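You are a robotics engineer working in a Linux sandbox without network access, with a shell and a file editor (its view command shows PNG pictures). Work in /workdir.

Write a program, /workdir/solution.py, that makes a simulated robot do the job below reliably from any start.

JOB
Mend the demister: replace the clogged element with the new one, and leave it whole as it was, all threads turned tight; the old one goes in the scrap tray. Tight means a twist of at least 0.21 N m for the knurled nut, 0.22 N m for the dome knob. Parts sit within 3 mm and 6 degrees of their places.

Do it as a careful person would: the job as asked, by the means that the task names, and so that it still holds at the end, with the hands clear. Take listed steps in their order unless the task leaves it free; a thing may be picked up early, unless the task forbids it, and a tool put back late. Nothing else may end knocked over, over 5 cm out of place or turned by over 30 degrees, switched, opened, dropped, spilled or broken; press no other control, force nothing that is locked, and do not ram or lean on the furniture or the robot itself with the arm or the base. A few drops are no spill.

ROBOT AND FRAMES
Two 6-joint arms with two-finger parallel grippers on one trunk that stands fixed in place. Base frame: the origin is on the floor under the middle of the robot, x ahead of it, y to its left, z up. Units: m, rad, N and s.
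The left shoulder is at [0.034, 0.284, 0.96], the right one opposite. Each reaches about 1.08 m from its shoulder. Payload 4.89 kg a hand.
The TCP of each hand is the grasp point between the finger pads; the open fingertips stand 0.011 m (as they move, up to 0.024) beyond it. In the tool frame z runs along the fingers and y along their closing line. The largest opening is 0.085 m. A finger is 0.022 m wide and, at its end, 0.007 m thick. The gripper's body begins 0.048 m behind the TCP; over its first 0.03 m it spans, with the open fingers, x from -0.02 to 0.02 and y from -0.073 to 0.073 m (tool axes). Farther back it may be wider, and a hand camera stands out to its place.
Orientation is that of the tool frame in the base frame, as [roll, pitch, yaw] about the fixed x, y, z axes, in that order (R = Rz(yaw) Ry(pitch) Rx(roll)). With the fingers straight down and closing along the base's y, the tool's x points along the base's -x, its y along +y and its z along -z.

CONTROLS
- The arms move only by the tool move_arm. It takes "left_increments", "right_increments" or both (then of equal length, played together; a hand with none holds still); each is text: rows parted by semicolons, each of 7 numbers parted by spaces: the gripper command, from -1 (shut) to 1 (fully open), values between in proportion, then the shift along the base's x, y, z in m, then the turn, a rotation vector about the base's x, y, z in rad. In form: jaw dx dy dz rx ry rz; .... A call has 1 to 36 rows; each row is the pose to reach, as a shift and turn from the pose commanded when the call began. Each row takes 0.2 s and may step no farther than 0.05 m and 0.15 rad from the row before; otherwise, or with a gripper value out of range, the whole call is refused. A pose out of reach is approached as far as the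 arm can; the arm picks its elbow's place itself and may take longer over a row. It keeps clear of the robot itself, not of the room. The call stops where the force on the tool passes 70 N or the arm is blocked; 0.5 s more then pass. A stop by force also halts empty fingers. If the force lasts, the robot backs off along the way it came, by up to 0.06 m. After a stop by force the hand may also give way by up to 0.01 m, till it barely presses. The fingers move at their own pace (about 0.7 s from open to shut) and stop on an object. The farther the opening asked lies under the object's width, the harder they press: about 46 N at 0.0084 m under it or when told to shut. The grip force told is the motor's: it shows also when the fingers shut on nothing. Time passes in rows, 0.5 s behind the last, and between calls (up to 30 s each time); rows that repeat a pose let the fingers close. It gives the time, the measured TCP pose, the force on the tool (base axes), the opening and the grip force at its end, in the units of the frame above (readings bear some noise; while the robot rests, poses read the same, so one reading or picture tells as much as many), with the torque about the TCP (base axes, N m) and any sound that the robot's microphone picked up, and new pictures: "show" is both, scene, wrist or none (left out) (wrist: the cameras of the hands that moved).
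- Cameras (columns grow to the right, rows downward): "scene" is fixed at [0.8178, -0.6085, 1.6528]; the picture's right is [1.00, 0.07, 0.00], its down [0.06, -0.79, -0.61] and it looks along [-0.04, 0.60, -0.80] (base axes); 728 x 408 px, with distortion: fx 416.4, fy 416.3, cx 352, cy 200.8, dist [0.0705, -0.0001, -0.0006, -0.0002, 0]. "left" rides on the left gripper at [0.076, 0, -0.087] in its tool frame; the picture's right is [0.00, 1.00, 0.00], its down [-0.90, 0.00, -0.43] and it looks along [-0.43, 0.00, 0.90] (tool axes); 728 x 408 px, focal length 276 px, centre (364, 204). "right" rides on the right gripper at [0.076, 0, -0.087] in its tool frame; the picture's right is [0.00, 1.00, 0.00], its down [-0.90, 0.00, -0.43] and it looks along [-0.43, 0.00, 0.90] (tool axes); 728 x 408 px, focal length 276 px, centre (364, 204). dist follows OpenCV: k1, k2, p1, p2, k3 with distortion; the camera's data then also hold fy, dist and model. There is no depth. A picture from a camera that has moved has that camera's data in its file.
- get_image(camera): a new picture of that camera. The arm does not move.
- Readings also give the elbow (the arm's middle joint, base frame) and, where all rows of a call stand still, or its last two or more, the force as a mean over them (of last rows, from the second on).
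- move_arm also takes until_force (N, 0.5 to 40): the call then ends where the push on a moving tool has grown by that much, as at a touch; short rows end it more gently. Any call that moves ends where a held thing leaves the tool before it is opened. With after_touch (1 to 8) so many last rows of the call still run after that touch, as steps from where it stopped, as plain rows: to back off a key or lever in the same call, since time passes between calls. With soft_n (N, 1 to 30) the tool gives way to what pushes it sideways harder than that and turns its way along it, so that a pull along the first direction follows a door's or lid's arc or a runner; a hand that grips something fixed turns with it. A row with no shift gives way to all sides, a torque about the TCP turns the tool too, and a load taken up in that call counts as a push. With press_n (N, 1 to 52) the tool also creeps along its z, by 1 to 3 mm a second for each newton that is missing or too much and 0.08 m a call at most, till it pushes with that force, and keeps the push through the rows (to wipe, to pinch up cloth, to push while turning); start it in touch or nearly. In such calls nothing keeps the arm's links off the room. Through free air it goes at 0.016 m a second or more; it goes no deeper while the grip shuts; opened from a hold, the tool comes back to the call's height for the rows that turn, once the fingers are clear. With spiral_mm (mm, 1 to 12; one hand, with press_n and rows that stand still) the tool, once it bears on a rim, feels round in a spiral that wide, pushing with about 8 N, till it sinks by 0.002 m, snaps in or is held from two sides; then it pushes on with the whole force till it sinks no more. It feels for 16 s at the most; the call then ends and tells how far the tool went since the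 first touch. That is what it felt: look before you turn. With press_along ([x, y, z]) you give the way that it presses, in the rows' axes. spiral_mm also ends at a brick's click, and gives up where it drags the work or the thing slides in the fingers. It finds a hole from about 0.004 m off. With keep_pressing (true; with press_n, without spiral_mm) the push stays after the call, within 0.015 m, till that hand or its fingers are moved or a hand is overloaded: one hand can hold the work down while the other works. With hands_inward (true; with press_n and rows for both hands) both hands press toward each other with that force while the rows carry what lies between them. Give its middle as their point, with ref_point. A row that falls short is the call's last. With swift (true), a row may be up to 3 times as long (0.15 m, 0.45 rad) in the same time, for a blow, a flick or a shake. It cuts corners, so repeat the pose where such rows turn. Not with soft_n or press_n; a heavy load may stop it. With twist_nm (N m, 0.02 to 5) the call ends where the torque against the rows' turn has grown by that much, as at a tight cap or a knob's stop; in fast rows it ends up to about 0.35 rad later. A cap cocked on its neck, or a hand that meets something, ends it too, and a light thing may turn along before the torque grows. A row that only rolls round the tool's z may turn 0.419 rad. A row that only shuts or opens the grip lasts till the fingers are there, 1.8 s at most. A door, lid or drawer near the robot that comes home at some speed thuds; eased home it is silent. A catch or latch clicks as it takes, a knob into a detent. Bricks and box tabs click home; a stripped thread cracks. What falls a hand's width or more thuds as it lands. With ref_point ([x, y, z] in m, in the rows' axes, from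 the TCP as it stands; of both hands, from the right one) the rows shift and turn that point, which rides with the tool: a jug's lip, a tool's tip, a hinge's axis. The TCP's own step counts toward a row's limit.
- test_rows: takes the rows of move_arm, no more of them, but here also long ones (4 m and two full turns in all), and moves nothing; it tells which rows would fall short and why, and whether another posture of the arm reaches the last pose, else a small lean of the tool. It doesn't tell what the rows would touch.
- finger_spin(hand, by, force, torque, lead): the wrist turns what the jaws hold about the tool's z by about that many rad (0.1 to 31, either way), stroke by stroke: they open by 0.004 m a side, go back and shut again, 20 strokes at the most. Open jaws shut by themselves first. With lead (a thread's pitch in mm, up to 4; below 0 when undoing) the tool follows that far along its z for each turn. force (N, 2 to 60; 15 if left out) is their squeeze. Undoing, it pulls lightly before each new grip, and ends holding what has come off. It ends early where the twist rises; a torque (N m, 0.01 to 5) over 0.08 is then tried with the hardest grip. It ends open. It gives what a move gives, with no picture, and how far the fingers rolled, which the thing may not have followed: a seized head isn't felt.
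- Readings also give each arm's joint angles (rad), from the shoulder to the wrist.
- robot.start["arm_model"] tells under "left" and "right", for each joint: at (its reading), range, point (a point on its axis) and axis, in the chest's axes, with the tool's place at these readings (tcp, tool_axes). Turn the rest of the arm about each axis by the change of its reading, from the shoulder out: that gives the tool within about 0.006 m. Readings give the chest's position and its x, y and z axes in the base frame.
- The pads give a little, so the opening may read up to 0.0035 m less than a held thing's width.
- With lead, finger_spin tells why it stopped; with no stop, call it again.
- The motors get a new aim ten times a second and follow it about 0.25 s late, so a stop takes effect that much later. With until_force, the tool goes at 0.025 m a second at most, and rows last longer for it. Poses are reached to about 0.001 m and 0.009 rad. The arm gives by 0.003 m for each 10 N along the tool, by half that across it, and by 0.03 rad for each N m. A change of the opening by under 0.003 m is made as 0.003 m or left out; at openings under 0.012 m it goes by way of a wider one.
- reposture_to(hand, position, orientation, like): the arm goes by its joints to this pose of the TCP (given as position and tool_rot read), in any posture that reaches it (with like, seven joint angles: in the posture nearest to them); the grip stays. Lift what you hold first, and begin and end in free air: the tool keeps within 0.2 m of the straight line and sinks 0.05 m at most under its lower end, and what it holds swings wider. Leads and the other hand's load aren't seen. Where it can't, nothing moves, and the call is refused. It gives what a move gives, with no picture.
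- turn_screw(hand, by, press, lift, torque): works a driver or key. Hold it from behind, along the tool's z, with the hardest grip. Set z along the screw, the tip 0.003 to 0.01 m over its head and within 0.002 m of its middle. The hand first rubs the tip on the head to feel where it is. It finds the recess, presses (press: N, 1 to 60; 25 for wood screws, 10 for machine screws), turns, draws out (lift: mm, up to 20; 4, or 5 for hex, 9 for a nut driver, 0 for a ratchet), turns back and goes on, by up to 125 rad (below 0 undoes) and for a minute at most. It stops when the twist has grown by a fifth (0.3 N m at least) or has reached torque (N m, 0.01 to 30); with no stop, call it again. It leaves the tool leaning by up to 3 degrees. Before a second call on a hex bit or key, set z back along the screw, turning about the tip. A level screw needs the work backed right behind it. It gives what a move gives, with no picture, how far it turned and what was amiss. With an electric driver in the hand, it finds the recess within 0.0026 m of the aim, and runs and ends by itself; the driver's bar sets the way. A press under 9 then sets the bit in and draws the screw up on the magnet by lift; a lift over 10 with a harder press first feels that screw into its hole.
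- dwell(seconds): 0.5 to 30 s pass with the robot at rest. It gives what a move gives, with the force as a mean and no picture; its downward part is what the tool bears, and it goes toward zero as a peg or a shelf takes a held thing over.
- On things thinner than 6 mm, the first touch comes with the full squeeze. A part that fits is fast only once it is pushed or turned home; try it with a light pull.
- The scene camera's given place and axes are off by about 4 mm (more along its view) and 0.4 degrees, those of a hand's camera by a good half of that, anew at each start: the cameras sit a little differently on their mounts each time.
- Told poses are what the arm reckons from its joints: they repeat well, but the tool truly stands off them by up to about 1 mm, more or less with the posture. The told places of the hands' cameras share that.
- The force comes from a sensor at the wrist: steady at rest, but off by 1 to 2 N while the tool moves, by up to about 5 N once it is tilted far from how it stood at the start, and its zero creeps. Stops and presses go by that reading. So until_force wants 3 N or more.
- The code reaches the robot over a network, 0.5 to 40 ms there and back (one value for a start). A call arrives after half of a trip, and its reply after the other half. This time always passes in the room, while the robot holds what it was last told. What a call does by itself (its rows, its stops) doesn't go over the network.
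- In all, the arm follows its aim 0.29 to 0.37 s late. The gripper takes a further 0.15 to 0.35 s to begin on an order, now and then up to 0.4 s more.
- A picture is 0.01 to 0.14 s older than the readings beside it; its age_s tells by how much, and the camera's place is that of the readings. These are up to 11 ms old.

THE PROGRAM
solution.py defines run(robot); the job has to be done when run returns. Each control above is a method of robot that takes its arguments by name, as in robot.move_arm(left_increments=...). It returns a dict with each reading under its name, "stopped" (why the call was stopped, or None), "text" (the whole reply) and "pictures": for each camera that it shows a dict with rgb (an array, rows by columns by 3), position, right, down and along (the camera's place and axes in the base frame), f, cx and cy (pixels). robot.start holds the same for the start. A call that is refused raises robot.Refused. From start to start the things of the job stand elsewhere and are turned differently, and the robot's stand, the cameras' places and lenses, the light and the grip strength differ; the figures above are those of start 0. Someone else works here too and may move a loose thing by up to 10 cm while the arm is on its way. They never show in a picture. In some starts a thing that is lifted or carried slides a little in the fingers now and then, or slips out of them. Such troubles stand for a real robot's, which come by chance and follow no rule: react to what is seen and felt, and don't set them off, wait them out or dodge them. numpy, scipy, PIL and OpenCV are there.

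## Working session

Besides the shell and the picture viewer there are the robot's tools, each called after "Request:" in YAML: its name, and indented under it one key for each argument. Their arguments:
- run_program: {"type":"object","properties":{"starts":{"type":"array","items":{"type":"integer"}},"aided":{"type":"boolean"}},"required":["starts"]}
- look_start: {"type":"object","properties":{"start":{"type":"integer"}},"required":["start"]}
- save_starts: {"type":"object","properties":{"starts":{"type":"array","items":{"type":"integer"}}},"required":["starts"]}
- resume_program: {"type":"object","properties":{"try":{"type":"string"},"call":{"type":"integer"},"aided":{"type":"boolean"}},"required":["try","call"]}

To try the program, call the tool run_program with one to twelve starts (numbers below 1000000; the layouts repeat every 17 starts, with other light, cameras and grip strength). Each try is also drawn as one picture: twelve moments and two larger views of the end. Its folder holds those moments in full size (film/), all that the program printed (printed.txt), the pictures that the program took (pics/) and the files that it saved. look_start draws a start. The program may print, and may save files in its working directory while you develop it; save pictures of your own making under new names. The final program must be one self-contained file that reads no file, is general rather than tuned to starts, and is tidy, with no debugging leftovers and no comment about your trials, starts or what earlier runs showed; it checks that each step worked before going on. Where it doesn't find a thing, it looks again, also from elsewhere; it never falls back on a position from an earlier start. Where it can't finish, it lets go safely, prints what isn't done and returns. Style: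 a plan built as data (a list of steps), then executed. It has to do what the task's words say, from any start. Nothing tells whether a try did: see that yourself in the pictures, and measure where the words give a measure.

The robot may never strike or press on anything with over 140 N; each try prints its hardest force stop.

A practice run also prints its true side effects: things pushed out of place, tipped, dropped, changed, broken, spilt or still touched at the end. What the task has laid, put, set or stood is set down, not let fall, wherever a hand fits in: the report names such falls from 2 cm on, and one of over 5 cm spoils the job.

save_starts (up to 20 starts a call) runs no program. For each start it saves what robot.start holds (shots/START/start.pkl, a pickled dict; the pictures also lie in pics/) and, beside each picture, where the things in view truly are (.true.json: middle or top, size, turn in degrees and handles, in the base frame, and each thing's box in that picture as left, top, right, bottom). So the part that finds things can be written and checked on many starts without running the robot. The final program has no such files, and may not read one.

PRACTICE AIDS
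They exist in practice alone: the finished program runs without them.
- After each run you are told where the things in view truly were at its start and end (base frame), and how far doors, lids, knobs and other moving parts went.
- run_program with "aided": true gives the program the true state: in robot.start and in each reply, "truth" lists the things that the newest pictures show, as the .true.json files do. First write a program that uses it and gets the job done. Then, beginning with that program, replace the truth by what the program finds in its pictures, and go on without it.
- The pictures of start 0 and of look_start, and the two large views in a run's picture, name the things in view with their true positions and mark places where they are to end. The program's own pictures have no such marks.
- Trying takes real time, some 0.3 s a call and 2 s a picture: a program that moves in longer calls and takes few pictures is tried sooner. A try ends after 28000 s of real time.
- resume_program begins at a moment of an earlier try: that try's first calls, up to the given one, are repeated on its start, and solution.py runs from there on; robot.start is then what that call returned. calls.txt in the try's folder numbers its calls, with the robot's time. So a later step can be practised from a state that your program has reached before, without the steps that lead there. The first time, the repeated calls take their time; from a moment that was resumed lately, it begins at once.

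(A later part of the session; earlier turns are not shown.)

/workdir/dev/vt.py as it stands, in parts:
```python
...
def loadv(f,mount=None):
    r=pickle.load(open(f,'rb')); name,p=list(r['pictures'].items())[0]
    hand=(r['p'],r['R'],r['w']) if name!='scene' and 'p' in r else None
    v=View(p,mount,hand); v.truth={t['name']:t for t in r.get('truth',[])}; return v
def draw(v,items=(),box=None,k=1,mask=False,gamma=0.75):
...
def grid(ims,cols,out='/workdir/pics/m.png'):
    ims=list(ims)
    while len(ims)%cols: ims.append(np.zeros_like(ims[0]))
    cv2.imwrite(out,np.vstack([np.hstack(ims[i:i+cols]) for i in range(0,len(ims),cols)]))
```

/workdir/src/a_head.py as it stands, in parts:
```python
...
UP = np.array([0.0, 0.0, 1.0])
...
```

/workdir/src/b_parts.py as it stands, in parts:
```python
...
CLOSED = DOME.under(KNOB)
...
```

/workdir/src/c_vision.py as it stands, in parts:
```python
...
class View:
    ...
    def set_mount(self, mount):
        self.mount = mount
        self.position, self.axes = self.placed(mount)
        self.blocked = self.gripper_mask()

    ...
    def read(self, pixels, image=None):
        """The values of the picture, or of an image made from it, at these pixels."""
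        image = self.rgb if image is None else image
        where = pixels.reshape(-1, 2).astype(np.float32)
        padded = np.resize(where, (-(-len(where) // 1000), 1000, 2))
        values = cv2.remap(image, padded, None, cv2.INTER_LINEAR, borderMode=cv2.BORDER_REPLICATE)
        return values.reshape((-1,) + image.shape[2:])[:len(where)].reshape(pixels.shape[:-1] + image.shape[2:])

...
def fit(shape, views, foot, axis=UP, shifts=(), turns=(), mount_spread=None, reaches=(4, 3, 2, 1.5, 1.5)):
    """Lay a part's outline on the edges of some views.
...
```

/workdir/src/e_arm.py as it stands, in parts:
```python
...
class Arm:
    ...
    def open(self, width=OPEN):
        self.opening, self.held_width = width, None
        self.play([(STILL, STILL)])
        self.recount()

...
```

```bash
cd /workdir && cat src/f_job.py
```

```text
# ---------------------------------------------------------------- what is where

BENCH_GUESS = 0.74
THREAD_TURNS = 6.2
YAWS = np.linspace(-np.pi, np.pi, 48, endpoint=False)


@dataclass
class Part:
    """A loose part: how it is handled, and where it is."""
    name: str
    shape: Shape
    seat: float                 # its foot over the cup's floor, when in place
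    grip: float                 # the TCP over its foot, when it is taken upright
    band: float                 # where along its axis it is taken when it is tipped over
    lean: float = 0.0
    pitch: float = 0.0
    place: str = "demister"     # or "bench", "tray", "hand", "lost"
    foot: np.ndarray = None
    axis: np.ndarray = None

    @property
    def tipped(self):
        return self.axis[2] < 0.98

    @property
    def width(self):
        """What the fingers close on."""
        return 2 * self.shape.radius_at(self.band if self.tipped else self.grip - 0.018)

    @property
    def opening(self):
        return self.width + 0.017

    @property
    def rest(self):
        """Its foot over the cup's floor, when it has only been slipped over the stud."""
        return self.seat + THREAD_TURNS * self.pitch


class Room:
    """What is known of the bench and the things on it."""

    def __init__(self):
        self.parts = {part.name: part for part in (
            Part("dome knob", KNOB, 0.100, 0.0275, 0.0105, pitch=0.001),
            Part("dome", DOME, 0.0, 0.106, 0.0995),
            Part("knurled nut", NUT, 0.058, 0.0275, 0.0095, pitch=0.00125),
            Part("clamp plate", PLATE, 0.044, 0.0295, 0.0015),
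            Part("clogged element", ELEMENT, 0.0, 0.037, 0.022, lean=-0.6),
            Part("new element", ELEMENT, 0.0, 0.037, 0.022, lean=-0.6, place="lost"))}
        self.cup = None             # the middle of the cup's floor, on the stud's axis
        self.bench = self.tray = self.tray_yaw = None

    def transit(self, part=None):
        """The TCP's height at which the hand, with a part in it, passes over the demister."""
        return self.cup[2] + max(CLOSED.height + 0.04, STUD_TOP + 0.02 + (part.grip if part else 0.0))

    def posts(self, but=None):
        """Upright cylinders (x, y, radius, top) that cover the known things."""
        posts = [(*self.cup[:2], r, self.cup[2] + top) for r, top in ((0.075, -0.015), (0.05, 0.009), (0.004, STUD_TOP))]
        for part in self.parts.values():
            if part.place not in ("hand", "lost") and part is not but:
                posts += [(*(part.foot + z * part.axis)[:2], r, (part.foot + z * part.axis)[2])
                          for r, z in part.shape.profile]
        return np.array(posts)

    def gap_to_posts(self, points):
        return np.min([np.hypot(points[..., 0] - x, points[..., 1] - y) - r for x, y, r, _ in self.posts()], 0)

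    def gap_to_tray(self, points):
        """The level distance from points to the tray's wall; below 0 inside the tray."""
        if self.tray is None:
            return np.ones(points.shape[:-1])
        outside = np.abs((points - self.tray) @ turn(self.tray_yaw * UP))[..., :2] - TRAY_HALF
        return np.linalg.norm(np.maximum(outside, 0.0), axis=-1) + np.minimum(outside.max(-1), 0.0)

    def gap_to_things(self, points):
        return np.minimum(self.gap_to_posts(points), self.gap_to_tray(points))

    def gaps(self, middles, radii, but=None):
        """How far each of some balls keeps from the things on the bench."""
        posts = self.posts(but)
        beside = np.linalg.norm(middles[:, None, :2] - posts[:, :2], axis=-1) - posts[:, 2]
        beside = np.column_stack([beside, np.abs(self.gap_to_tray(middles) + 0.003) - 0.004])
        above = middles[:, 2:] - np.r_[posts[:, 3], self.bench.middle[2] + TRAY_RIM]
        gap = np.hypot(np.maximum(beside, 0), np.maximum(above, 0)) + np.minimum(np.maximum(beside, above), 0)
        to_tall = self.bench.lookup(self.bench.tall_gap, middles) + 0.25 * (middles[:, 2] - self.bench.middle[2])
        return np.minimum(gap.min(1), to_tall) - radii

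    def vacant_spots(self, part, near, span, step):
        """Spots of the bench about a point where a part may have come to rest."""
        spots = grid_about(at_height(near, self.bench.middle[2]), span, step)
        free = self.gap_to_posts(spots) > min(part.shape.radius, part.shape.height) - 0.025
        free &= np.abs(self.gap_to_tray(spots) + 0.003) > 0.012
        return spots[free & self.bench.lookup(self.bench.top, spots) & (apart(spots, near) < span)]

    def resting_places(self, part, near, span, step):
        """The ways in which a part may rest about a point, on the stud or the bench: an axis and many feet for each."""
        ways = [(self.vacant_spots(part, near, span, step), (0, *part.shape.tilts))]
        if apart(near, self.cup) < 0.04:
            ways.insert(0, (grid_about(self.cup + part.rest * UP, 0.016, 0.002), (0, 12, 28)))
        return [(axis, spots - part.shape.base(axis)) for spots, tilts in ways for axis in tilted(*tilts) if len(spots)]

    def parking_spot(self, part, shoulder):
        """A bare spot near the demister, well inside the bench's edges and clear of everything."""
        cells = self.bench.cells
        room = np.minimum(self.bench.distance_to(~self.bench.bare) - 0.015, self.gap_to_things(cells))
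        room = np.minimum(room - part.shape.radius, 0.045 + 0.2 * part.shape.height)
        stretch = apart(cells, shoulder)
        merit = room - 0.05 * apart(cells, self.cup) - 0.3 * np.maximum(stretch - 0.76, 0.0)
        merit[(room < 0.012) | (stretch > 0.86)] = -np.inf
        if merit.max() == -np.inf:
            raise Trouble(f"there is no room for the {part.name}")
        return cells[np.unravel_index(merit.argmax(), merit.shape)]


# ---------------------------------------------------------------- the job

class Job:
    def __init__(self, robot):
        self.robot = robot
        self.arm = Arm(robot, "right")
        self.room = Room()
        self.mount = np.zeros(6)    # of the hand's camera
        self.views = []             # of the untouched bench
        self.hold = None            # the held part's foot and axis in the tool's frame

    # ------------------------------------------------------------ moving

    def clear_left_arm(self):
        left = Arm(self.robot, "left")
        home = left.shoulder + 0.37 * unit(flat(left.point - left.shoulder)) + 0.24 * UP
        left.move(replace(left.pose, point=home))

    def vantage(self, point, roll=0.0):
        """A high pose from which the hand's camera overlooks a place."""
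        outward = flat(point - self.arm.shoulder)
        distance = np.clip(np.linalg.norm(outward) - 0.08, 0.5, 0.78)
        return self.arm.upright(at_height(self.arm.shoulder + distance * unit(outward), BENCH_GUESS + 0.36), roll)

    def clearance(self, pose):
        return self.room.gaps(*self.arm.balls(pose, self.arm.width)).min()

    def travel(self, goal, part=None):
        """Up, across and down to a pose. Where the turn has no reach or room on the way, turn nearer the robot."""
        arm, height = self.arm, self.room.transit(part)
        if apart(goal.point, arm.aim_point) < 0.012 and len(arm.way(arm.pose, goal, 1.0)) == 1:
            return arm.move(goal)
        route = [arm.pose.at_least(height), goal.at_least(height)]
        way = arm.way(*route)
        if not arm.reaches(*way) or min(map(self.clearance, way)) < min(0.0, *map(self.clearance, route)) - 0.015:
            near = at_height(self.vantage(self.room.cup).point, height + 0.03)
            route[1:1] = [arm.upright(near, np.clip(arm.posture(pose).roll, -2.7, 2.7)) for pose in route]
        arm.move(*route, goal)

    def roomiest(self, poses, part, drawback=lambda pose: 0.0):
        """Of some poses at a part, one with room for the hand, the wrist toward the robot, and little turning."""
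        arm = self.arm
        poses = [pose for pose in poses if arm.reaches(pose, pose.at_least(self.room.transit(part)))]
        if not poses:
            raise Trouble(f"the {part.name} is out of reach")

        def cost(pose):
            crowding = np.sum(np.maximum(0.03 - self.room.gaps(*arm.balls(pose, part.opening), part), 0.0) ** 2)
            outward = -pose.axes[:, 2] @ unit(flat(pose.point - arm.shoulder))
            return crowding + 6e-4 * outward + 1e-5 * abs(arm.posture(pose).roll - arm.roll_angle) + drawback(pose)
        return min(poses, key=cost)

    # ------------------------------------------------------------ looking

    def look(self, camera="right"):
        picture = self.robot.get_image(camera=camera)["pictures"][camera]
        if camera == "scene":
            return View(picture)
        return View(picture, self.mount, (self.arm.point, self.arm.axes, self.arm.width))

    def other_views(self, point):
        """Views of a place: from where the hand is, then from several poses high above it."""
        yield self.look()
        for roll in (0.0, 1.4, -1.4, 2.6):
            self.travel(self.vantage(point, roll))
            yield self.look()

    def close_views(self, point):
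        """Views of a place from three sides, from as near as there is room for."""
        arm, views = self.arm, []
        over, back = at_height(point, self.room.transit()), unit(flat(arm.shoulder - point))
        for roll in sorted((-2.1, 0.0, 2.1), reverse=bool(arm.roll_angle > 0)):
            poses = [arm.upright(over + distance * back, roll) for distance in np.arange(0.0, 0.19, 0.03)]
            poses = [pose for pose in poses if arm.reaches(pose) and self.clearance(pose) > 0]
            self.travel(poses[0] if poses else self.vantage(point, roll))
            views.append(self.look())
        return views

    def find_demister(self):
        """Spot the dome from afar, and make sure of it from above."""
        def views():
            yield self.look("scene")
            yield self.look()
            for bearing in (0.4, 0.0, 0.8, -0.4):
                self.arm.move(self.vantage(self.arm.shoulder + 0.7 * heading(bearing)))
                yield self.look()

        reach = grid_about(at_height(self.arm.shoulder + 0.65 * heading(0.4), BENCH_GUESS + CUP_FLOOR), 0.45, 0.004)
        for view in views():
            foot, merit = best_place(CLOSED, view, reach)
            if merit > 0.5:
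                self.arm.move(self.vantage(foot))
                self.views = [self.look()]
                foot, merit = best_place(CLOSED, self.views[0], grid_about(foot, 0.08, 0.002))
                if merit > 0.6:
                    self.room.cup = fit(CLOSED, self.views, foot, shifts=np.diag([0.01, 0.01, 0.004])).foot
                    return
        raise Trouble("the demister was not found")

    def measure_demister(self):
        """Look at the demister from all sides; that gives its axis and the camera's true mount."""
        arm, room = self.arm, self.room
        for _ in range(2):
            over, views = room.cup + (CLOSED.height + 0.042) * UP, []
            back = over - 0.04 * unit(flat(over - arm.shoulder))
            for point, roll, lean in ((back, 0.0, 0.6), (over, 0.0, 0.0), (over, -2.1, 0.0), (over, 2.1, 0.0),
                                      (back, 2.6, -0.6)):
                arm.move(replace(arm.upright(point, roll), lean=lean))
                views.append(self.look())
            found = fit(CLOSED, views, room.cup, shifts=np.eye(3) * 0.01, mount_spread=[0.003] * 3 + [0.005] * 3,
                        reaches=(10, 8, 6, 4, 3, 2, 2, 1.5, 1.5))
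            room.cup, self.mount = found.foot, found.mount
            if found.support > 0.65:
                break
        else:
            raise Trouble("the demister could not be measured")
        self.views[0].set_mount(self.mount)
        self.views += views
        room.bench = Bench(room.cup - CUP_FLOOR * UP)
        for part in room.parts.values():
            part.foot, part.axis = room.cup + part.seat * UP, UP

    def find_new_element(self):
        part = self.room.parts["new element"]
        spots = self.room.vacant_spots(part, self.room.cup, 0.4, 0.002)
        for view in chain(self.views, self.other_views(self.room.cup)):
            foot, merit = best_place(part.shape, view, spots)
            if merit > 0.62:
                part.foot, part.place = foot, "bench"
                return
        raise Trouble("the new element was not found")

    def seek_tray(self, near, span, views):
        more = self.other_views(near)
        while True:
            middle, yaw, merit = find_tray(views, near, span)
            if merit > 0.7:
                self.room.tray, self.room.tray_yaw = middle, yaw
                return
            views = [views[-1], next(more, None)]
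            if views[-1] is None:
                raise Trouble("the scrap tray was not found")

    def chart_bench(self):
        room = self.room
        self.seek_tray(room.bench.middle, 0.36, [self.views[0], self.views[-1]])
        room.bench.chart(self.views, room.gap_to_things(room.bench.cells) < 0.012)

    def seek(self, part):
        """Search for a part about its last place, and look closely at whatever may be it."""
        part.place = "lost"
        ways = self.room.resting_places(part, part.foot, 0.33, 0.003)
        for view in self.other_views(part.foot):
            best, spot = 0.5, None
            for axis, feet in ways:
                foot, merit = best_place(part.shape, view, feet, axis)
                if merit > best:
                    best, spot = merit, foot + part.shape.base(axis)
                if best > 0.65:
                    break
            if spot is not None:
                if self.inspect(part, spot):
                    return
                ways = [(axis, feet[apart(feet + part.shape.base(axis), spot) > 0.02]) for axis, feet in ways]
        raise Trouble(f"the {part.name} was not found")

    def inspect(self, part, spot):
        """Look closely at a spot. Tells whether the part rests there, in whatever way."""
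        part.place = "lost"
        views = self.close_views(spot)
        guesses = [(*max((best_place(part.shape, view, feet, axis) for view in views), key=lambda p: p[1]), axis)
                   for axis, feet in self.room.resting_places(part, spot, 0.02, 0.002)]
        least = max([0.4] + [0.7 * merit for _, merit, _ in guesses])
        fits = [fit(part.shape, views, foot, axis, shifts=np.diag([0.003, 0.003, 0.001]),
                    turns=np.diag([0.03, 0.03, 0.2]), reaches=(6, 4, 3, 2, 1.5, 1.5))
                for foot, merit, axis in guesses if merit > least]
        found = max(fits, key=lambda f: f.evidence, default=None)
        if found is None or found.support < 0.65:
            return False
        part.foot, part.axis = found.foot, found.axis
        middle = found.foot + found.axis * part.shape.height / 2
        if not part.tipped:
            part.foot, part.axis = middle - UP * part.shape.height / 2, UP
        part.place = "demister" if apart(middle, self.room.cup) < 0.03 else "bench"
< truncated lines 304-340 >
...view

    # ------------------------------------------------------------ taking

    def gripping(self, part, yaw, lean):
        """The pose in which the fingers shut on a part."""
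        if not part.tipped:
            return Pose(part.foot + part.grip * UP, yaw, lean)
        pose = Pose(part.foot + part.band * part.axis, yaw, lean)
        pose = replace(pose, point=pose.point - (tip_reach(part.width) - PAD / 2) * pose.axes[:, 2])
        return pose.raised(max(self.room.bench.middle[2] + 0.003 - pose.fingertips(part.width), 0.0))

    def choose_grip(self, part):
        """The pose for taking a part. One that is tipped over is taken so that the hand can turn it up far."""
        if part.tipped:
            toward = np.arctan2(part.axis[1], part.axis[0])
            yaws = YAWS if part.axis[2] < -0.95 else (toward, toward + np.pi)
            poses = [self.gripping(part, yaw, lean) for yaw in yaws for lean in np.linspace(*LEANS, 8)]

            def tilt_left(pose):
                lean = righting_lean(part.axis @ pose.axes)
                return 0.002 * abs(lean - np.clip(lean, *LEANS)) + 0.0002 * abs(lean)
            return self.roomiest(poses, part, tilt_left)
        if part.pitch and part.place == "demister":
            return self.arm.upright(part.foot + part.grip * UP, np.pi / 2 - self.arm.ROLL_END)
        return self.roomiest([self.gripping(part, yaw, part.lean) for yaw in YAWS], part)

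    def reach_for(self, part):
        """Bring the open fingers about a part, looking on the way. Tells whether they got there."""
        arm, pose = self.arm, self.choose_grip(part)
        back = -0.05 * pose.axes[:, 2] if part.tipped else 0.05 * UP
        arm.opening = part.opening
        self.travel(replace(pose, point=pose.point + back).at_least(self.room.transit()))
        for offset in (back, STILL):
            goal = replace(pose, point=pose.point + offset)
            touched = np.linalg.norm(goal.point - arm.aim_point) > 0.001 and arm.feel(goal, 5.0)
            if touched or not (self.sight(part) or part.place == "demister"):
                arm.move(replace(arm.pose, point=arm.aim_point + back))
                self.seek(part)
                return False
            if part.pitch and part.place == "demister" and not part.tipped:
                part.foot = at_height(self.room.cup, part.foot[2])
            pose = self.gripping(part, pose.yaw, pose.lean)
        if apart(pose.point, arm.point) > 0.0008:
            arm.move(pose)
        return True

    def grasp(self, part):
        """Shut the fingers on a part. Tells whether they have it."""
        if not self.arm.shut(part.width):
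            self.arm.open(part.opening)
            return False
        self.hold = (part.foot - self.arm.point) @ self.arm.axes * [1, 0, 1], part.axis @ self.arm.axes
        part.place = "hand"
        return True

    def underside(self, part):
        """The height of the held part's lowest point."""
        axes = self.arm.axes
        return (self.arm.point + axes @ self.hold[0] + part.shape.base(axes @ self.hold[1]))[2]

    def take(self, part):
        """Pick a part up from where it is, and lift it to where it can be carried."""
        arm, room = self.arm, self.room
        if part.place == "lost":
            self.seek(part)
        if not any(self.reach_for(part) and self.grasp(part) for _ in range(4)):
            raise Trouble(f"the {part.name} could not be gripped")
        on_stud = apart(part.foot, room.cup) < 0.04
        if on_stud and part.pitch and not part.tipped:
            self.unscrew(part)
        top = arm.pose.at_least(room.transit(part))
        if not on_stud:
            arm.move(top, step=0.025)
        elif arm.feel(top, 15.0):
            raise Trouble(f"the {part.name} is stuck on the stud")
        self.check_hold(part)
        lack = room.cup[2] + STUD_TOP + 0.012 - self.underside(part)
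        if lack > 0:
            arm.move(arm.pose.raised(lack))

    # ------------------------------------------------------------ putting

    def holding(self, part, spot, yaw):
        """The pose that rests the held part on a spot: upright if the hand can turn it so far, else on its side."""
        foot, axis = self.hold
        lean = righting_lean(axis)
        if abs(lean - part.lean) < 0.025:
            lean = part.lean
        if abs(lean - np.clip(lean, *LEANS)) > part.shape.tipping:
            lean -= np.sign(lean) * np.pi / 2
        pose = Pose(spot, yaw, np.clip(lean, *LEANS))
        return replace(pose, point=spot - pose.axes @ foot - part.shape.base(pose.axes @ axis))

    def carry(self, part, spot):
        """Bring the held part over a spot. Gives the yaw to lower it with, and a view from there."""
        pose = self.roomiest([self.holding(part, spot, yaw) for yaw in YAWS], part)
        self.travel(pose.at_least(self.arm.aim_point[2]), part)
        return pose.yaw, self.check_hold(part)

    def release(self, part, place, spot):
        """Let go, draw the hand up, and see that the part stands where it was put."""
        self.arm.open(part.opening)
        self.arm.move(self.arm.pose.raised(0.05))
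        in_doubt = part.tipped
        part.foot, part.axis = spot, UP
        seen = (not in_doubt and self.sight(part)) or self.inspect(part, spot)
        astray = np.linalg.norm(part.foot - spot) > {"demister": 0.003, "tray": 0.025}.get(place, np.inf)
        if not seen or astray or part.tipped:
            raise Setback("does not stand where it was put")
        part.place = place

    def set_down(self, part, place, spot, yaw):
        """Lower the held part onto a spot and let go. Tells whether the way down was free."""
        arm = self.arm
        self.travel(self.holding(part, spot + 0.025 * UP, yaw), part)
        self.check_hold(part)
        touched = arm.feel(self.holding(part, spot - 0.012 * UP, yaw))
        if not touched or min(self.underside(part), arm.pose.fingertips(arm.width)) > spot[2] + 0.006:
            arm.move(arm.pose.at_least(self.room.transit(part)))
            return False
        self.release(part, place, spot)
        return True

    def park(self, part):
        bench = self.room.bench
        for _ in range(4):
            spot = self.room.parking_spot(part, self.arm.shoulder)
            yaw, view = self.carry(part, spot)
            if bench.looks_free(view, spot, part.shape.radius + 0.012) and self.set_down(part, "bench", spot, yaw):
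                return
            bench.bare &= apart(bench.cells, spot) > part.shape.radius
        raise Trouble(f"the {part.name} could not be set down")

    def scrap(self, part):
        room = self.room
        for _ in range(4):
            aim = room.tray
            yaw, view = self.carry(part, aim + TRAY_FLOOR * UP)
            self.seek_tray(aim, 0.14, [self.look("scene"), view])
            if apart(room.tray, aim) < 0.012 and self.set_down(part, "tray", room.tray + TRAY_FLOOR * UP, yaw):
                return
        raise Trouble(f"the {part.name} could not be set in the tray")

    def lower_on_stud(self, part):
        """Slip the held part over the stud, down to its seat or to the start of its thread."""
        arm, cup = self.arm, self.room.cup
        rest, over = cup[2] + part.rest, cup + (STUD_TOP + 0.01) * UP
        if part.pitch:
            yaw = arm.upright(over, -arm.ROLL_END).yaw
            self.travel(self.holding(part, over + 0.01 * UP, yaw), part)
        else:
            yaw = self.carry(part, at_height(cup, rest))[0]
        for width_mm in (4, 6, 8):
            arm.move(self.holding(part, over, yaw))
            self.check_hold(part)
            arm.move(self.holding(part, over, yaw))
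            for _ in range(2):
                arm.feel(arm.pose.raised(rest - 0.008 - self.underside(part)))
                if self.underside(part) > rest + 0.003:
                    arm.spiral(width_mm)
                if self.underside(part) < rest + 0.003:
                    return
            arm.feel(arm.pose.raised(over[2] - self.underside(part)), 15.0)
        self.park(part)
        raise Setback("does not go down the stud")

    def mount_part(self, part):
        self.lower_on_stud(part)
        if part.pitch:
            self.start_thread(part)
            self.run_down(part)
            self.tighten(part)
        self.release(part, "demister", self.room.cup + part.seat * UP)

    # ------------------------------------------------------------ threads

    def centre_on_grip(self):
        """A grip on a part that is on its thread draws the hand onto the stud's axis; note where that is."""
        line = unit(flat(self.arm.axes[:, 1]))
        self.room.cup = self.room.cup + np.clip((self.arm.point - self.room.cup) @ line, -0.002, 0.002) * line

    def regrip(self, part, roll):
        """Take a new grip on a part that is on the stud, with the last joint at this angle."""
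        arm = self.arm
        part.place, part.foot = "demister", at_height(self.room.cup, part.foot[2])
        arm.open(part.width + 0.010)
        arm.move(arm.upright(part.foot + part.grip * UP, arm.roll_angle))
        arm.roll(roll)
        if not self.grasp(part):
            part.place = "lost"
            raise Setback("is not between the fingers")

    def stroke(self, part, to, **options):
        """Turn a part along its thread, and keep count of its height. Tells whether the twist stopped it."""
        self.centre_on_grip()
        angle = self.arm.roll_angle
        stopped = self.arm.roll(to, part.pitch, **options)
        part.foot = part.foot - part.pitch * (self.arm.roll_angle - angle) / (2 * np.pi) * UP
        return stopped

    def unscrew(self, part):
        """Undo a part stroke by stroke, till it follows a light pull."""
        arm = self.arm
        for stroke in range(11):
            gap = arm.point[2] - part.foot[2]
            self.stroke(part, -arm.ROLL_END, rate=0.4 if stroke else 0.1, pull=0.0025)
            if arm.point[2] - part.foot[2] > gap + 0.0015:
                return
            self.regrip(part, arm.ROLL_END)
        raise Trouble(f"the {part.name} does not come off")

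    def start_thread(self, part):
        """Turn the part under a light push till it resists a light pull."""
        arm = self.arm
        part.foot = self.room.cup + part.rest * UP
        if apart(arm.point, part.foot) > 0.0012 or abs(arm.pose.lean) > 0.02:
            self.regrip(part, -arm.ROLL_END)
        for _ in range(3):
            arm.roll(arm.ROLL_END, rate=0.3, press_n=5, twist_nm=0.15)
            before = arm.point[2]
            arm.play([(0.004 * UP, STILL)] * 3)
            if arm.point[2] - before < 0.0012:
                part.foot = part.foot - part.pitch * (arm.roll_angle + arm.ROLL_END) / (2 * np.pi) * UP
                return
            arm.roll(-arm.ROLL_END)
            arm.feel(arm.pose.raised(-0.008))
        part.place = "demister"
        raise Setback("does not catch its thread")

    def run_down(self, part):
        """Screw a started part down in long strokes, till it is near its seat."""
        stops = 0
        while part.foot[2] > self.room.cup[2] + part.seat + 1.2 * part.pitch:
            self.regrip(part, -self.arm.ROLL_END)
            stops += bool(self.stroke(part, self.arm.ROLL_END, twist_nm=0.12))
            if stops == 2:
                part.place = "demister"
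                raise Setback("binds on its thread")
        self.regrip(part, -1.0)

    def tighten(self, part):
        """Turn a part onto its seat and tight. The pads may slip short of the highest torque; the lowest will do."""
        if not any(self.arm.spin(10.0, 0.12, part.pitch) for _ in range(4)):
            raise Trouble(f"the {part.name} does not come to its seat")
        if not any(self.arm.spin(1.2, torque, part.pitch) for torque in (0.36, 0.33, 0.30, 0.27)):
            raise Trouble(f"the {part.name} does not tighten")

    # ------------------------------------------------------------ whole steps

    def transfer(self, name, put):
        """Take a part and put it somewhere. If it gets away, find it, stand it up if need be, and go on."""
        part = self.room.parts[name]
        for _ in range(8):
            try:
                self.take(part)
                if not part.tipped:
                    return put(self, part)
                self.park(part)
            except Setback as setback:
                print(f"The {name} {setback}; fetching it again.")
                if part.place == "hand":
                    part.place, part.foot = "lost", self.arm.point
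                self.arm.open(part.opening)
        raise Trouble(f"the {name} keeps getting away")

    def stand_clear(self):
        self.travel(self.vantage(self.room.cup))

    def let_go(self):
        """Set down what is held, on the bench or else right where it is, and draw the hand up."""
        arm = self.arm
        held = next((part for part in self.room.parts.values() if part.place == "hand"), None)
        with suppress(Trouble, self.robot.Refused):
            if arm.held_width and self.underside(held) > self.room.cup[2] + STUD_TOP:
                self.park(held)
        with suppress(Trouble, self.robot.Refused):
            if arm.held_width:
                arm.feel(arm.pose.raised(self.room.bench.middle[2] - 0.01 - self.underside(held)))
        with suppress(Trouble, self.robot.Refused):
            arm.open(min(arm.width + 0.016, arm.OPEN))
            arm.move(arm.pose.at_least(BENCH_GUESS + 0.22))


PLAN = [
    ("draw the left arm back", Job.clear_left_arm),
    ("find the demister", Job.find_demister),
    ("measure the demister", Job.measure_demister),
    ("find the new element", Job.find_new_element),
    ("find the scrap tray and free room", Job.chart_bench),
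    ("unscrew the dome knob", Job.transfer, "dome knob", Job.park),
    ("lift the dome off", Job.transfer, "dome", Job.park),
    ("unscrew the knurled nut", Job.transfer, "knurled nut", Job.park),
    ("lift the clamp plate off", Job.transfer, "clamp plate", Job.park),
    ("put the clogged element in the scrap tray", Job.transfer, "clogged element", Job.scrap),
    ("fit the new element", Job.transfer, "new element", Job.mount_part),
    ("fit the clamp plate", Job.transfer, "clamp plate", Job.mount_part),
    ("screw the knurled nut tight", Job.transfer, "knurled nut", Job.mount_part),
    ("fit the dome", Job.transfer, "dome", Job.mount_part),
    ("screw the dome knob tight", Job.transfer, "dome knob", Job.mount_part),
    ("stand clear", Job.stand_clear),
]


def run(robot):
    job = Job(robot)
    for number, (title, action, *arguments) in enumerate(PLAN):
        try:
            action(job, *arguments)
        except (Trouble, robot.Refused) as trouble:
            job.let_go()
            print(f"Stopped: {trouble}. Not done: " + "; ".join(step[0] for step in PLAN[number:]) + ".")
            return
        print(f"Done: {title}.")
```

```bash
cd /workdir && sed -n 300,345p src/f_job.py; cat dev/mk.sh dev/hook.py dev/vt.py; ls runs | tail -30; ls runs/018_start118 runs/018_start118/*| head -60
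```

```text
        middle = found.foot + found.axis * part.shape.height / 2
        if not part.tipped:
            part.foot, part.axis = middle - UP * part.shape.height / 2, UP
        part.place = "demister" if apart(middle, self.room.cup) < 0.03 else "bench"
        return True

    def sight(self, part):
        """Measure a part that rests about where it is thought to. Tells whether it is there."""
        view = self.look()
        foot, merit = best_place(part.shape, view, grid_about(part.foot, 0.012, 0.001), part.axis)
        guess, needed = (foot, 0.55) if merit > 0.45 else (part.foot, 0.7)
        found = fit(part.shape, [view], guess, part.axis, shifts=np.eye(3)[:2] * 0.003)
        if found.support > needed:
            part.foot = found.foot
        return found.support > needed

    def check_hold(self, part):
        """Measure how the held part sits in the fingers. Gives the view, less what the part covers."""
        view, tcp, axes = self.look(), self.arm.point, self.arm.axes
        x, y, z = axes.T
        foot, axis = tcp + axes @ self.hold[0], axes @ self.hold[1]

        def refined(foot, axis, spread=0.05):
            return fit(part.shape, [view], foot, axis, shifts=(0.002 * x, 0.0005 * y, 0.002 * z), turns=(spread * y,))

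        def better(old, new):
            return new if new.support > old.support + 0.08 else old

        found = better(refined(foot, axis, 0.002), refined(foot, axis))
        if found.support < 0.7:
            slides = np.array([a * x + b * z for a in np.arange(-0.012, 0.0121, 0.001)
                               for b in np.arange(-0.012, 0.0201, 0.002)])
            middle = foot + 0.8 * part.shape.height * axis
            for turned in (turn(tilt * y) @ axis for tilt in np.arange(-0.6, 0.61, 0.15)):
                guess, merit = best_place(part.shape, view, middle - 0.8 * part.shape.height * turned + slides, turned)
                if merit > 0.3:
                    found = better(found, refined(guess, turned))
        if found.support > 0.45:
            self.hold = (found.foot - tcp) @ axes, found.axis @ axes
        view.cover(circles(part.shape.profile, found.foot, found.axis, 16))
        return view

    # ------------------------------------------------------------ taking

    def gripping(self, part, yaw, lean):
        """The pose in which the fingers shut on a part."""
#!/bin/bash
# mk.sh [hook]: build solution.py
cd /workdir; cat src/*.py > solution.py; [ "$1" = hook ] && cat dev/hook.py >> solution.py; python -m py_compile solution.py && wc -l solution.py


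# ======================= development hook (not part of the program)
import pickle as _pk, time as _tm, traceback as _tb, sys as _sys
np.set_printoptions(precision=4, suppress=True, linewidth=250)
_log = None
def _say(*a):
    global _log
    if _log is None: _log = open('log.txt', 'w')
    print(*a, file=_log, flush=True)
def _where():
    f = _sys._getframe(2); names = []
    while f:
        if f.f_code.co_name not in ('run', '_run', 'play', 'follow', 'call', '<module>', '_run_code', '_run_module_as_main', 'w', 'run_path', '_run_module_code'): names.append(f.f_code.co_name)
        f = f.f_back
    return '<'.join(names[:4])
class _Spy:
    def __init__(s, r): s.r = r; s.start = r.start; s.Refused = r.Refused; s.last = r.start; s.n = 0; s.t0 = _tm.time(); s.seen = {}
    def __getattr__(s, name):
        def call(**kw):
            s.n += 1
            out = getattr(s.r, name)(**kw)
            if name == 'get_image':
                l = s.last
                d = dict(out, p=np.array(l['right_position']), R=Rotation.from_euler('xyz', l['right_tool_rot']).as_matrix(), w=l['right_gripper_width'], where=_where(), mount=getattr(_JOB[0], 'mount', None) if _JOB else None)
                _pk.dump(d, open('v%03d.pkl' % s.n, 'wb'))
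                news = []
                for t in out.get('truth', []):
                    if 'centre' in t and 'foot_top_z' in t or t['name'] == 'scrap tray' and 'top' in t:
                        key = (t.get('centre', t.get('top')), t.get('tilt'), t.get('yaw'))
                        if s.seen.get((t['name'], 'top' in t)) != key: news.append('%s %s tilt %s yaw %s' % (t['name'], *key))
                        s.seen[t['name'], 'top' in t] = key
                _say('#%d PIC %s %s | %s' % (s.n, kw['camera'], _where(), '; '.join(news)))
            else:
                s.last = out
                opts = {k: v for k, v in kw.items() if 'increments' not in k}
                extra = [x for x in out['text'].split('\n') if x and not x.startswith(('left_', 'right_', 'time_s', 'chest', 'right joints'))]
                _say('#%d t%.0f rt%.0f %s %s p%s q6 %.2f F%s Tz %.2f w %.4f g%.0f %s' % (s.n, out['time_s'], _tm.time() - s.t0, _where(), opts or '', out['right_position'], out['right_joint angles'][6], out['right_wrist_force'], out['right_torque'][2], out['right_gripper_width'], out['right_finger_force'], ' / '.join(e[:150] for e in extra)))
            return out
        return call
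_JOB = []
def _wrap(name, fmt):
    f = globals()[name]
    def w(*a, **k):
        r = f(*a, **k); _say('      ', name, fmt(r, a)); return r
    globals()[name] = w
_wrap('fit', lambda r, a: 'foot %s axis %s support %.2f n %d' % (r.foot, r.axis, r.support, r.count))
_bp = best_place
def best_place(shape, view, feet, axis=UP):
    r = _bp(shape, view, feet, axis)
    if _sys._getframe(1).f_code.co_name not in ('seek', '<genexpr>', 'check_hold') or r[1] > 0.5 and _sys._getframe(1).f_code.co_name == 'seek': _say('       best_place', '%s %.2f' % r, axis)
    return r
_wrap('find_tray', lambda r, a: '%s %.2f %.2f' % r)
_init = Job.__init__
def _jinit(s, r): _init(s, r); _JOB.append(s)
Job.__init__ = _jinit
_dinit = Setback.__init__
def _dropped(s, *a):
    _dinit(s, *a); _say('!!!! DROPPED', a, _where())
    r = _JOB[0].robot; r.get_image(camera='scene'); r.get_image(camera='right')
Setback.__init__ = _dropped
_run = run
def _stepped(i, step):
    def w(job, *a):
        _say('==== STEP', i, step[0], 'call', job.robot.n)
        r = job.room
        _pk.dump(dict(cup=r.cup, tray=r.tray, tray_yaw=r.tray_yaw, mount=job.mount, parts={n: (p.place, p.foot, p.axis) for n, p in r.parts.items()}, bench=r.bench and r.bench.__dict__, aim=(job.arm.aim_point, job.arm.aim_axes, job.arm.opening)), open('state%02d.pkl' % i, 'wb'))
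        return step[1](job, *a)
    return (step[0], w, *step[2:])
PLAN = [_stepped(i, s) for i, s in enumerate(PLAN)]
def run(robot):
    try: _run(_Spy(robot))
    except Exception:
        _say(_tb.format_exc()); raise
import sys,pickle,glob,json,os,time
import numpy as np, cv2
np.set_printoptions(precision=4,suppress=True,linewidth=200)
for f in sorted(glob.glob('/workdir/src/*.py')): exec(compile(open(f).read(),f,'exec'))
def loadv(f,mount=None):
    r=pickle.load(open(f,'rb')); name,p=list(r['pictures'].items())[0]
    hand=(r['p'],r['R'],r['w']) if name!='scene' and 'p' in r else None
    v=View(p,mount,hand); v.truth={t['name']:t for t in r.get('truth',[])}; return v
def draw(v,items=(),box=None,k=1,mask=False,gamma=0.75):
    l,t,r,b=box or (0,0,728,408)
    im=v.picture['rgb'][:,:,::-1].copy()
    im=(255*(im/255.)**gamma).astype(np.uint8)
    if mask: im[v.blocked,2]=np.clip(im[v.blocked,2].astype(int)+70,0,255)
    im=cv2.resize(im[t:b,l:r],None,fx=k,fy=k,interpolation=cv2.INTER_CUBIC)
    for shape,foot,axis in items:
        for p in (outline(shape,np.array(foot),np.array(axis),v)[1]+0.5-[l,t])*k: cv2.circle(im,(int(p[0]),int(p[1])),1 if k>2 else 0,(0,255,0),-1)
    return im
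def grid(ims,cols,out='/workdir/pics/m.png'):
    ims=list(ims)
    while len(ims)%cols: ims.append(np.zeros_like(ims[0]))
    cv2.imwrite(out,np.vstack([np.hstack(ims[i:i+cols]) for i in range(0,len(ims),cols)]))
016_start70
016_start71
016_start72
016_start73
016_start74
016_start76
016_start77
016_start78
016_start83
016_start84
017_start100
017_start101
017_start103
017_start105
017_start107
017_start85
017_start87
017_start89
017_start92
017_start95
017_start96
017_start98
018_start102
018_start104
018_start106
018_start109
018_start112
018_start113
018_start117
018_start118
runs/018_start118/calls.txt
runs/018_start118/film.png
runs/018_start118/log.txt
runs/018_start118/printed.txt
runs/018_start118/solution.py
runs/018_start118/state00.pkl
runs/018_start118/state01.pkl
runs/018_start118/state02.pkl
runs/018_start118/v002.pkl
runs/018_start118/v004.pkl
runs/018_start118/v006.pkl
runs/018_start118/v008.pkl
runs/018_start118/v010.pkl
runs/018_start118/v013.pkl
runs/018_start118/v015.pkl
runs/018_start118/v018.pkl
runs/018_start118/v020.pkl
runs/018_start118/v022.pkl
runs/018_start118/v025.pkl
runs/018_start118/v027.pkl

runs/018_start118:
calls.txt
film
film.png
log.txt
pics
printed.txt
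solution.py
state00.pkl
state01.pkl
state02.pkl
v002.pkl
v004.pkl
v006.pkl
v008.pkl
v010.pkl
v013.pkl
v015.pkl
v018.pkl
v020.pkl
v022.pkl
v025.pkl
v027.pkl

runs/018_start118/film:
00_0s.png
01_2s.png
02_7s.png
03_14s.png
04_19s.png
05_25s.png
06_25s.png
07_30s.png
08_38s.png
09_43s.png
10_48s.png
11_51s.png

runs/018_start118/pics:
```

```bash
cd /workdir && cat runs/018_start118/log.txt | cut -c1-260; cat dev/t18.py | head -60
```

```text
==== STEP 0 draw the left arm back call 0
#1 t2 rt4 move<clear_left_arm  p[0.5095, -0.3493, 1.089] q6 -0.14 F[-0.2, 0.8, -0.5] Tz 0.00 w 0.0852 g0 left joints allow a turn about the tool's z of: [3.142, -2.793]
==== STEP 1 find the demister call 1
#2 PIC scene look<views<find_demister | element [0.83, -0.208, 0.762] tilt 0 yaw 17.0; filter dome [0.799, -0.05, 0.818] tilt 0 yaw -45.0; dome knob [0.799, -0.05, 0.878] tilt 0 yaw -45.0; scrap tray [0.999, -0.286, 0.744] tilt None yaw -27.0
       best_place [ 0.8086 -0.0489  0.768 ] 0.73 [0. 0. 1.]
#3 t5 rt11 move<find_demister  p[0.7368, -0.0842, 1.0996] q6 -0.00 F[0.1, -0.2, 0.3] Tz 0.00 w 0.0852 g0 
#4 PIC right look<find_demister | 
       best_place [ 0.8046 -0.0469  0.768 ] 0.83 [0. 0. 1.]
       fit foot [ 0.8035 -0.0465  0.7661] axis [0. 0. 1.] support 0.81 n 348
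==== STEP 2 measure the demister call 4
#5 t8 rt15 move<measure_demister  p[0.7674, -0.0645, 0.9283] q6 0.01 F[0.2, -0.9, -1.6] Tz 0.20 w 0.0852 g0 
#6 PIC right look<measure_demister | scrap tray [0.999, -0.286, 0.755] tilt 0 yaw -27.0; demister leaflet [1.159, 0.029, 0.873] tilt 0 yaw -64.0
#7 t9 rt20 move<measure_demister  p[0.8031, -0.0469, 0.9284] q6 -0.00 F[-1.2, 0.5, -0.9] Tz -0.01 w 0.0852 g0 
#8 PIC right look<measure_demister | 
#9 t14 rt27 move<measure_demister  p[0.8036, -0.0469, 0.9281] q6 -2.10 F[0.2, 0.1, 0.0] Tz 0.00 w 0.0852 g0 
#10 PIC right look<measure_demister | 
#11 t19 rt37 move<measure_demister  p[0.8036, -0.0464, 0.9281] q6 0.62 F[0.0, 0.3, -0.5] Tz -0.01 w 0.0852 g0 
#12 t22 rt43 move<measure_demister  p[0.8039, -0.0465, 0.9284] q6 2.10 F[0.2, 0.8, -0.4] Tz -0.02 w 0.0852 g0 
#13 PIC right look<measure_demister | 
#14 t25 rt48 move<measure_demister  p[0.7678, -0.0648, 0.9285] q6 2.58 F[0.8, -1.3, -2.0] Tz 0.22 w 0.0852 g0 
#15 PIC right look<measure_demister | 
       fit foot [ 0.8029 -0.0479  0.7688] axis [0. 0. 1.] support 0.50 n 2470
#16 t30 rt58 move<measure_demister  p[0.7672, -0.0653, 0.9312] q6 0.12 F[0.5, -1.2, -1.2] Tz 0.19 w 0.0852 g0 
#17 t31 rt60 move<measure_demister  p[0.7664, -0.0659, 0.9319] q6 0.00 F[1.2, -1.0, -1.9] Tz 0.21 w 0.0852 g0 
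#18 PIC right look<measure_demister | 
#19 t33 rt64 move<measure_demister  p[0.8025, -0.0478, 0.9311] q6 0.00 F[-0.2, 0.3, 0.2] Tz 0.01 w 0.0852 g0 
#20 PIC right look<measure_demister | 
#21 t38 rt71 move<measure_demister  p[0.8025, -0.0479, 0.9312] q6 -2.10 F[0.4, -0.2, 0.1] Tz -0.01 w 0.0852 g0 
#22 PIC right look<measure_demister | 
#23 t43 rt79 move<measure_demister  p[0.8028, -0.0481, 0.931] q6 0.61 F[0.5, 0.3, -0.5] Tz 0.00 w 0.0852 g0 
#24 t46 rt84 move<measure_demister  p[0.8028, -0.0482, 0.931] q6 2.10 F[-0.3, 0.4, -0.2] Tz 0.00 w 0.0852 g0 
#25 PIC right look<measure_demister | 
#26 t48 rt88 move<measure_demister  p[0.7673, -0.0662, 0.931] q6 2.58 F[0.7, -1.3, -2.2] Tz 0.22 w 0.0852 g0 
#27 PIC right look<measure_demister | 
       fit foot [ 0.801  -0.0501  0.7689] axis [0. 0. 1.] support 0.56 n 2426
#28 t50 rt92 open<let_go  p[0.7672, -0.0661, 0.9308] q6 2.58 F[0.6, -1.3, -1.9] Tz 0.22 w 0.0852 g0 
#29 t51 rt94 move<let_go  p[0.7672, -0.066, 0.9603] q6 2.58 F[0.7, -1.0, -2.1] Tz 0.19 w 0.0852 g0 
exec(open('/workdir/dev/vt.py').read())
cases=pickle.load(open('dev/cases.pkl','rb'))
names=["dome knob", "dome", "knurled nut", "clamp plate", "clogged element", "new element"]
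st0=pickle.load(open(sorted(glob.glob('shots/*/start.pkl'))[0],'rb'))
class R: start=st0
def L(f):
    r=pickle.load(open(f,'rb')); return loadv(f,r['mount'])
def mkjob(f):
    st=pickle.load(open(f,'rb')); job=Job(R); r=job.room
    r.cup,r.tray,r.tray_yaw=st['cup'],st['tray'],st['tray_yaw']; r.bench=Bench(st['bench']['middle']); r.bench.__dict__.update(st['bench'])
    if 'top' not in st['bench']:
        r.bench.top=cv2.fillConvexPoly(np.zeros(r.bench.bare.shape,np.uint8),cv2.convexHull(np.argwhere(r.bench.bare)[:,::-1].astype(np.int32)),1)>0
    for n,(pl,f,a) in st['parts'].items(): p=r.parts[n]; p.place,p.foot,p.axis=pl,f,a
    return job
if __name__=='__main__':
  sel=[int(a) for a in sys.argv[1:]]
  for i,c in enumerate(cases):
    if sel and i not in sel or len(c['views'])<7: continue
    t=c['truth']; job=mkjob(c['dir']+'/state%02d.pkl'%(4+names.index(c['name']))); part=job.room.parts[c['name']]
    part.foot=c['at']; log=[]; centre=np.array(t['centre'])
    def ov(p):
        for k,f in enumerate(c['views'][:3]): log.append('v%d'%k); yield L(f)
    job.other_views=ov
    def cv(spot):
        log.append('off%.0f'%(1000*apart(spot,centre)))
        return [L(f) for f in c['views'][4:7]]
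    job.close_views=cv
    t0=time.time()
    try:
        job.seek(part); res='tilt %.0f err %s %s'%(np.degrees(np.arccos(part.axis[2])),((part.foot+part.axis*part.shape.height/2-centre)*1000).round(1),part.place)
        try:
            p=job.choose_grip(part); l=righting_lean(part.axis@p.axes)
            if part.tipped: res+=' lean %.2f left %.2f gap %.3f'%(p.lean,abs(l-np.clip(l,*LEANS)),job.room.gaps(*job.arm.balls(p,part.opening),part).min())
        except Trouble as e: res+=' '+str(e)
    except Trouble as e: res='FAIL'
    print(i,c['name'],t['tilt'],' '.join(log),res,'%.1fs'%(time.time()-t0),flush=True)
```

```bash
cd /workdir && cat > dev/t20.py <<'E'
exec(open('/workdir/dev/vt.py').read())
d='runs/018_start118/'
views=[loadv(d+'v%03d.pkl'%i) for i in (6,8,10,13,15)]
for reaches in [(10, 8, 6, 4, 3, 2, 2, 1.5, 1.5),(16,14,12,10, 8, 6, 4, 3, 2, 2, 1.5, 1.5)]:
  for start in ([0.8035,-0.0465,0.7661],[0.799,-0.05,0.768]):
    for v in views: v.set_mount(np.zeros(6))
    f=fit(CLOSED,views,np.array(start),shifts=np.eye(3)*0.01,mount_spread=[0.003]*3+[0.005]*3,reaches=reaches)
    print(f)
grid([draw(v,[(CLOSED,f.foot,UP)],box=(164,60,564,360),k=2) for v in views],2)
E
python dev/t20.py
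```

```text
Fit(foot=array([ 0.8029, -0.0479,  0.7688]), axis=array([0., 0., 1.]), mount=array([ 0.0003, -0.0004, -0.0009, -0.0009, -0.0027, -0.0017]), support=0.49959514170040487, count=2470)
Fit(foot=array([ 0.7996, -0.0511,  0.7673]), axis=array([0., 0., 1.]), mount=array([-0.0012, -0.0042, -0.0025, -0.001 , -0.0058,  0.0024]), support=0.7904487443392343, count=2429)
Fit(foot=array([ 0.7996, -0.0511,  0.7673]), axis=array([0., 0., 1.]), mount=array([-0.0012, -0.0042, -0.0025, -0.001 , -0.0058,  0.0025]), support=0.7924217462932455, count=2428)
Fit(foot=array([ 0.7996, -0.0511,  0.7673]), axis=array([0., 0., 1.]), mount=array([-0.0012, -0.0042, -0.0025, -0.001 , -0.0058,  0.0025]), support=0.7944810543657331, count=2428)
```

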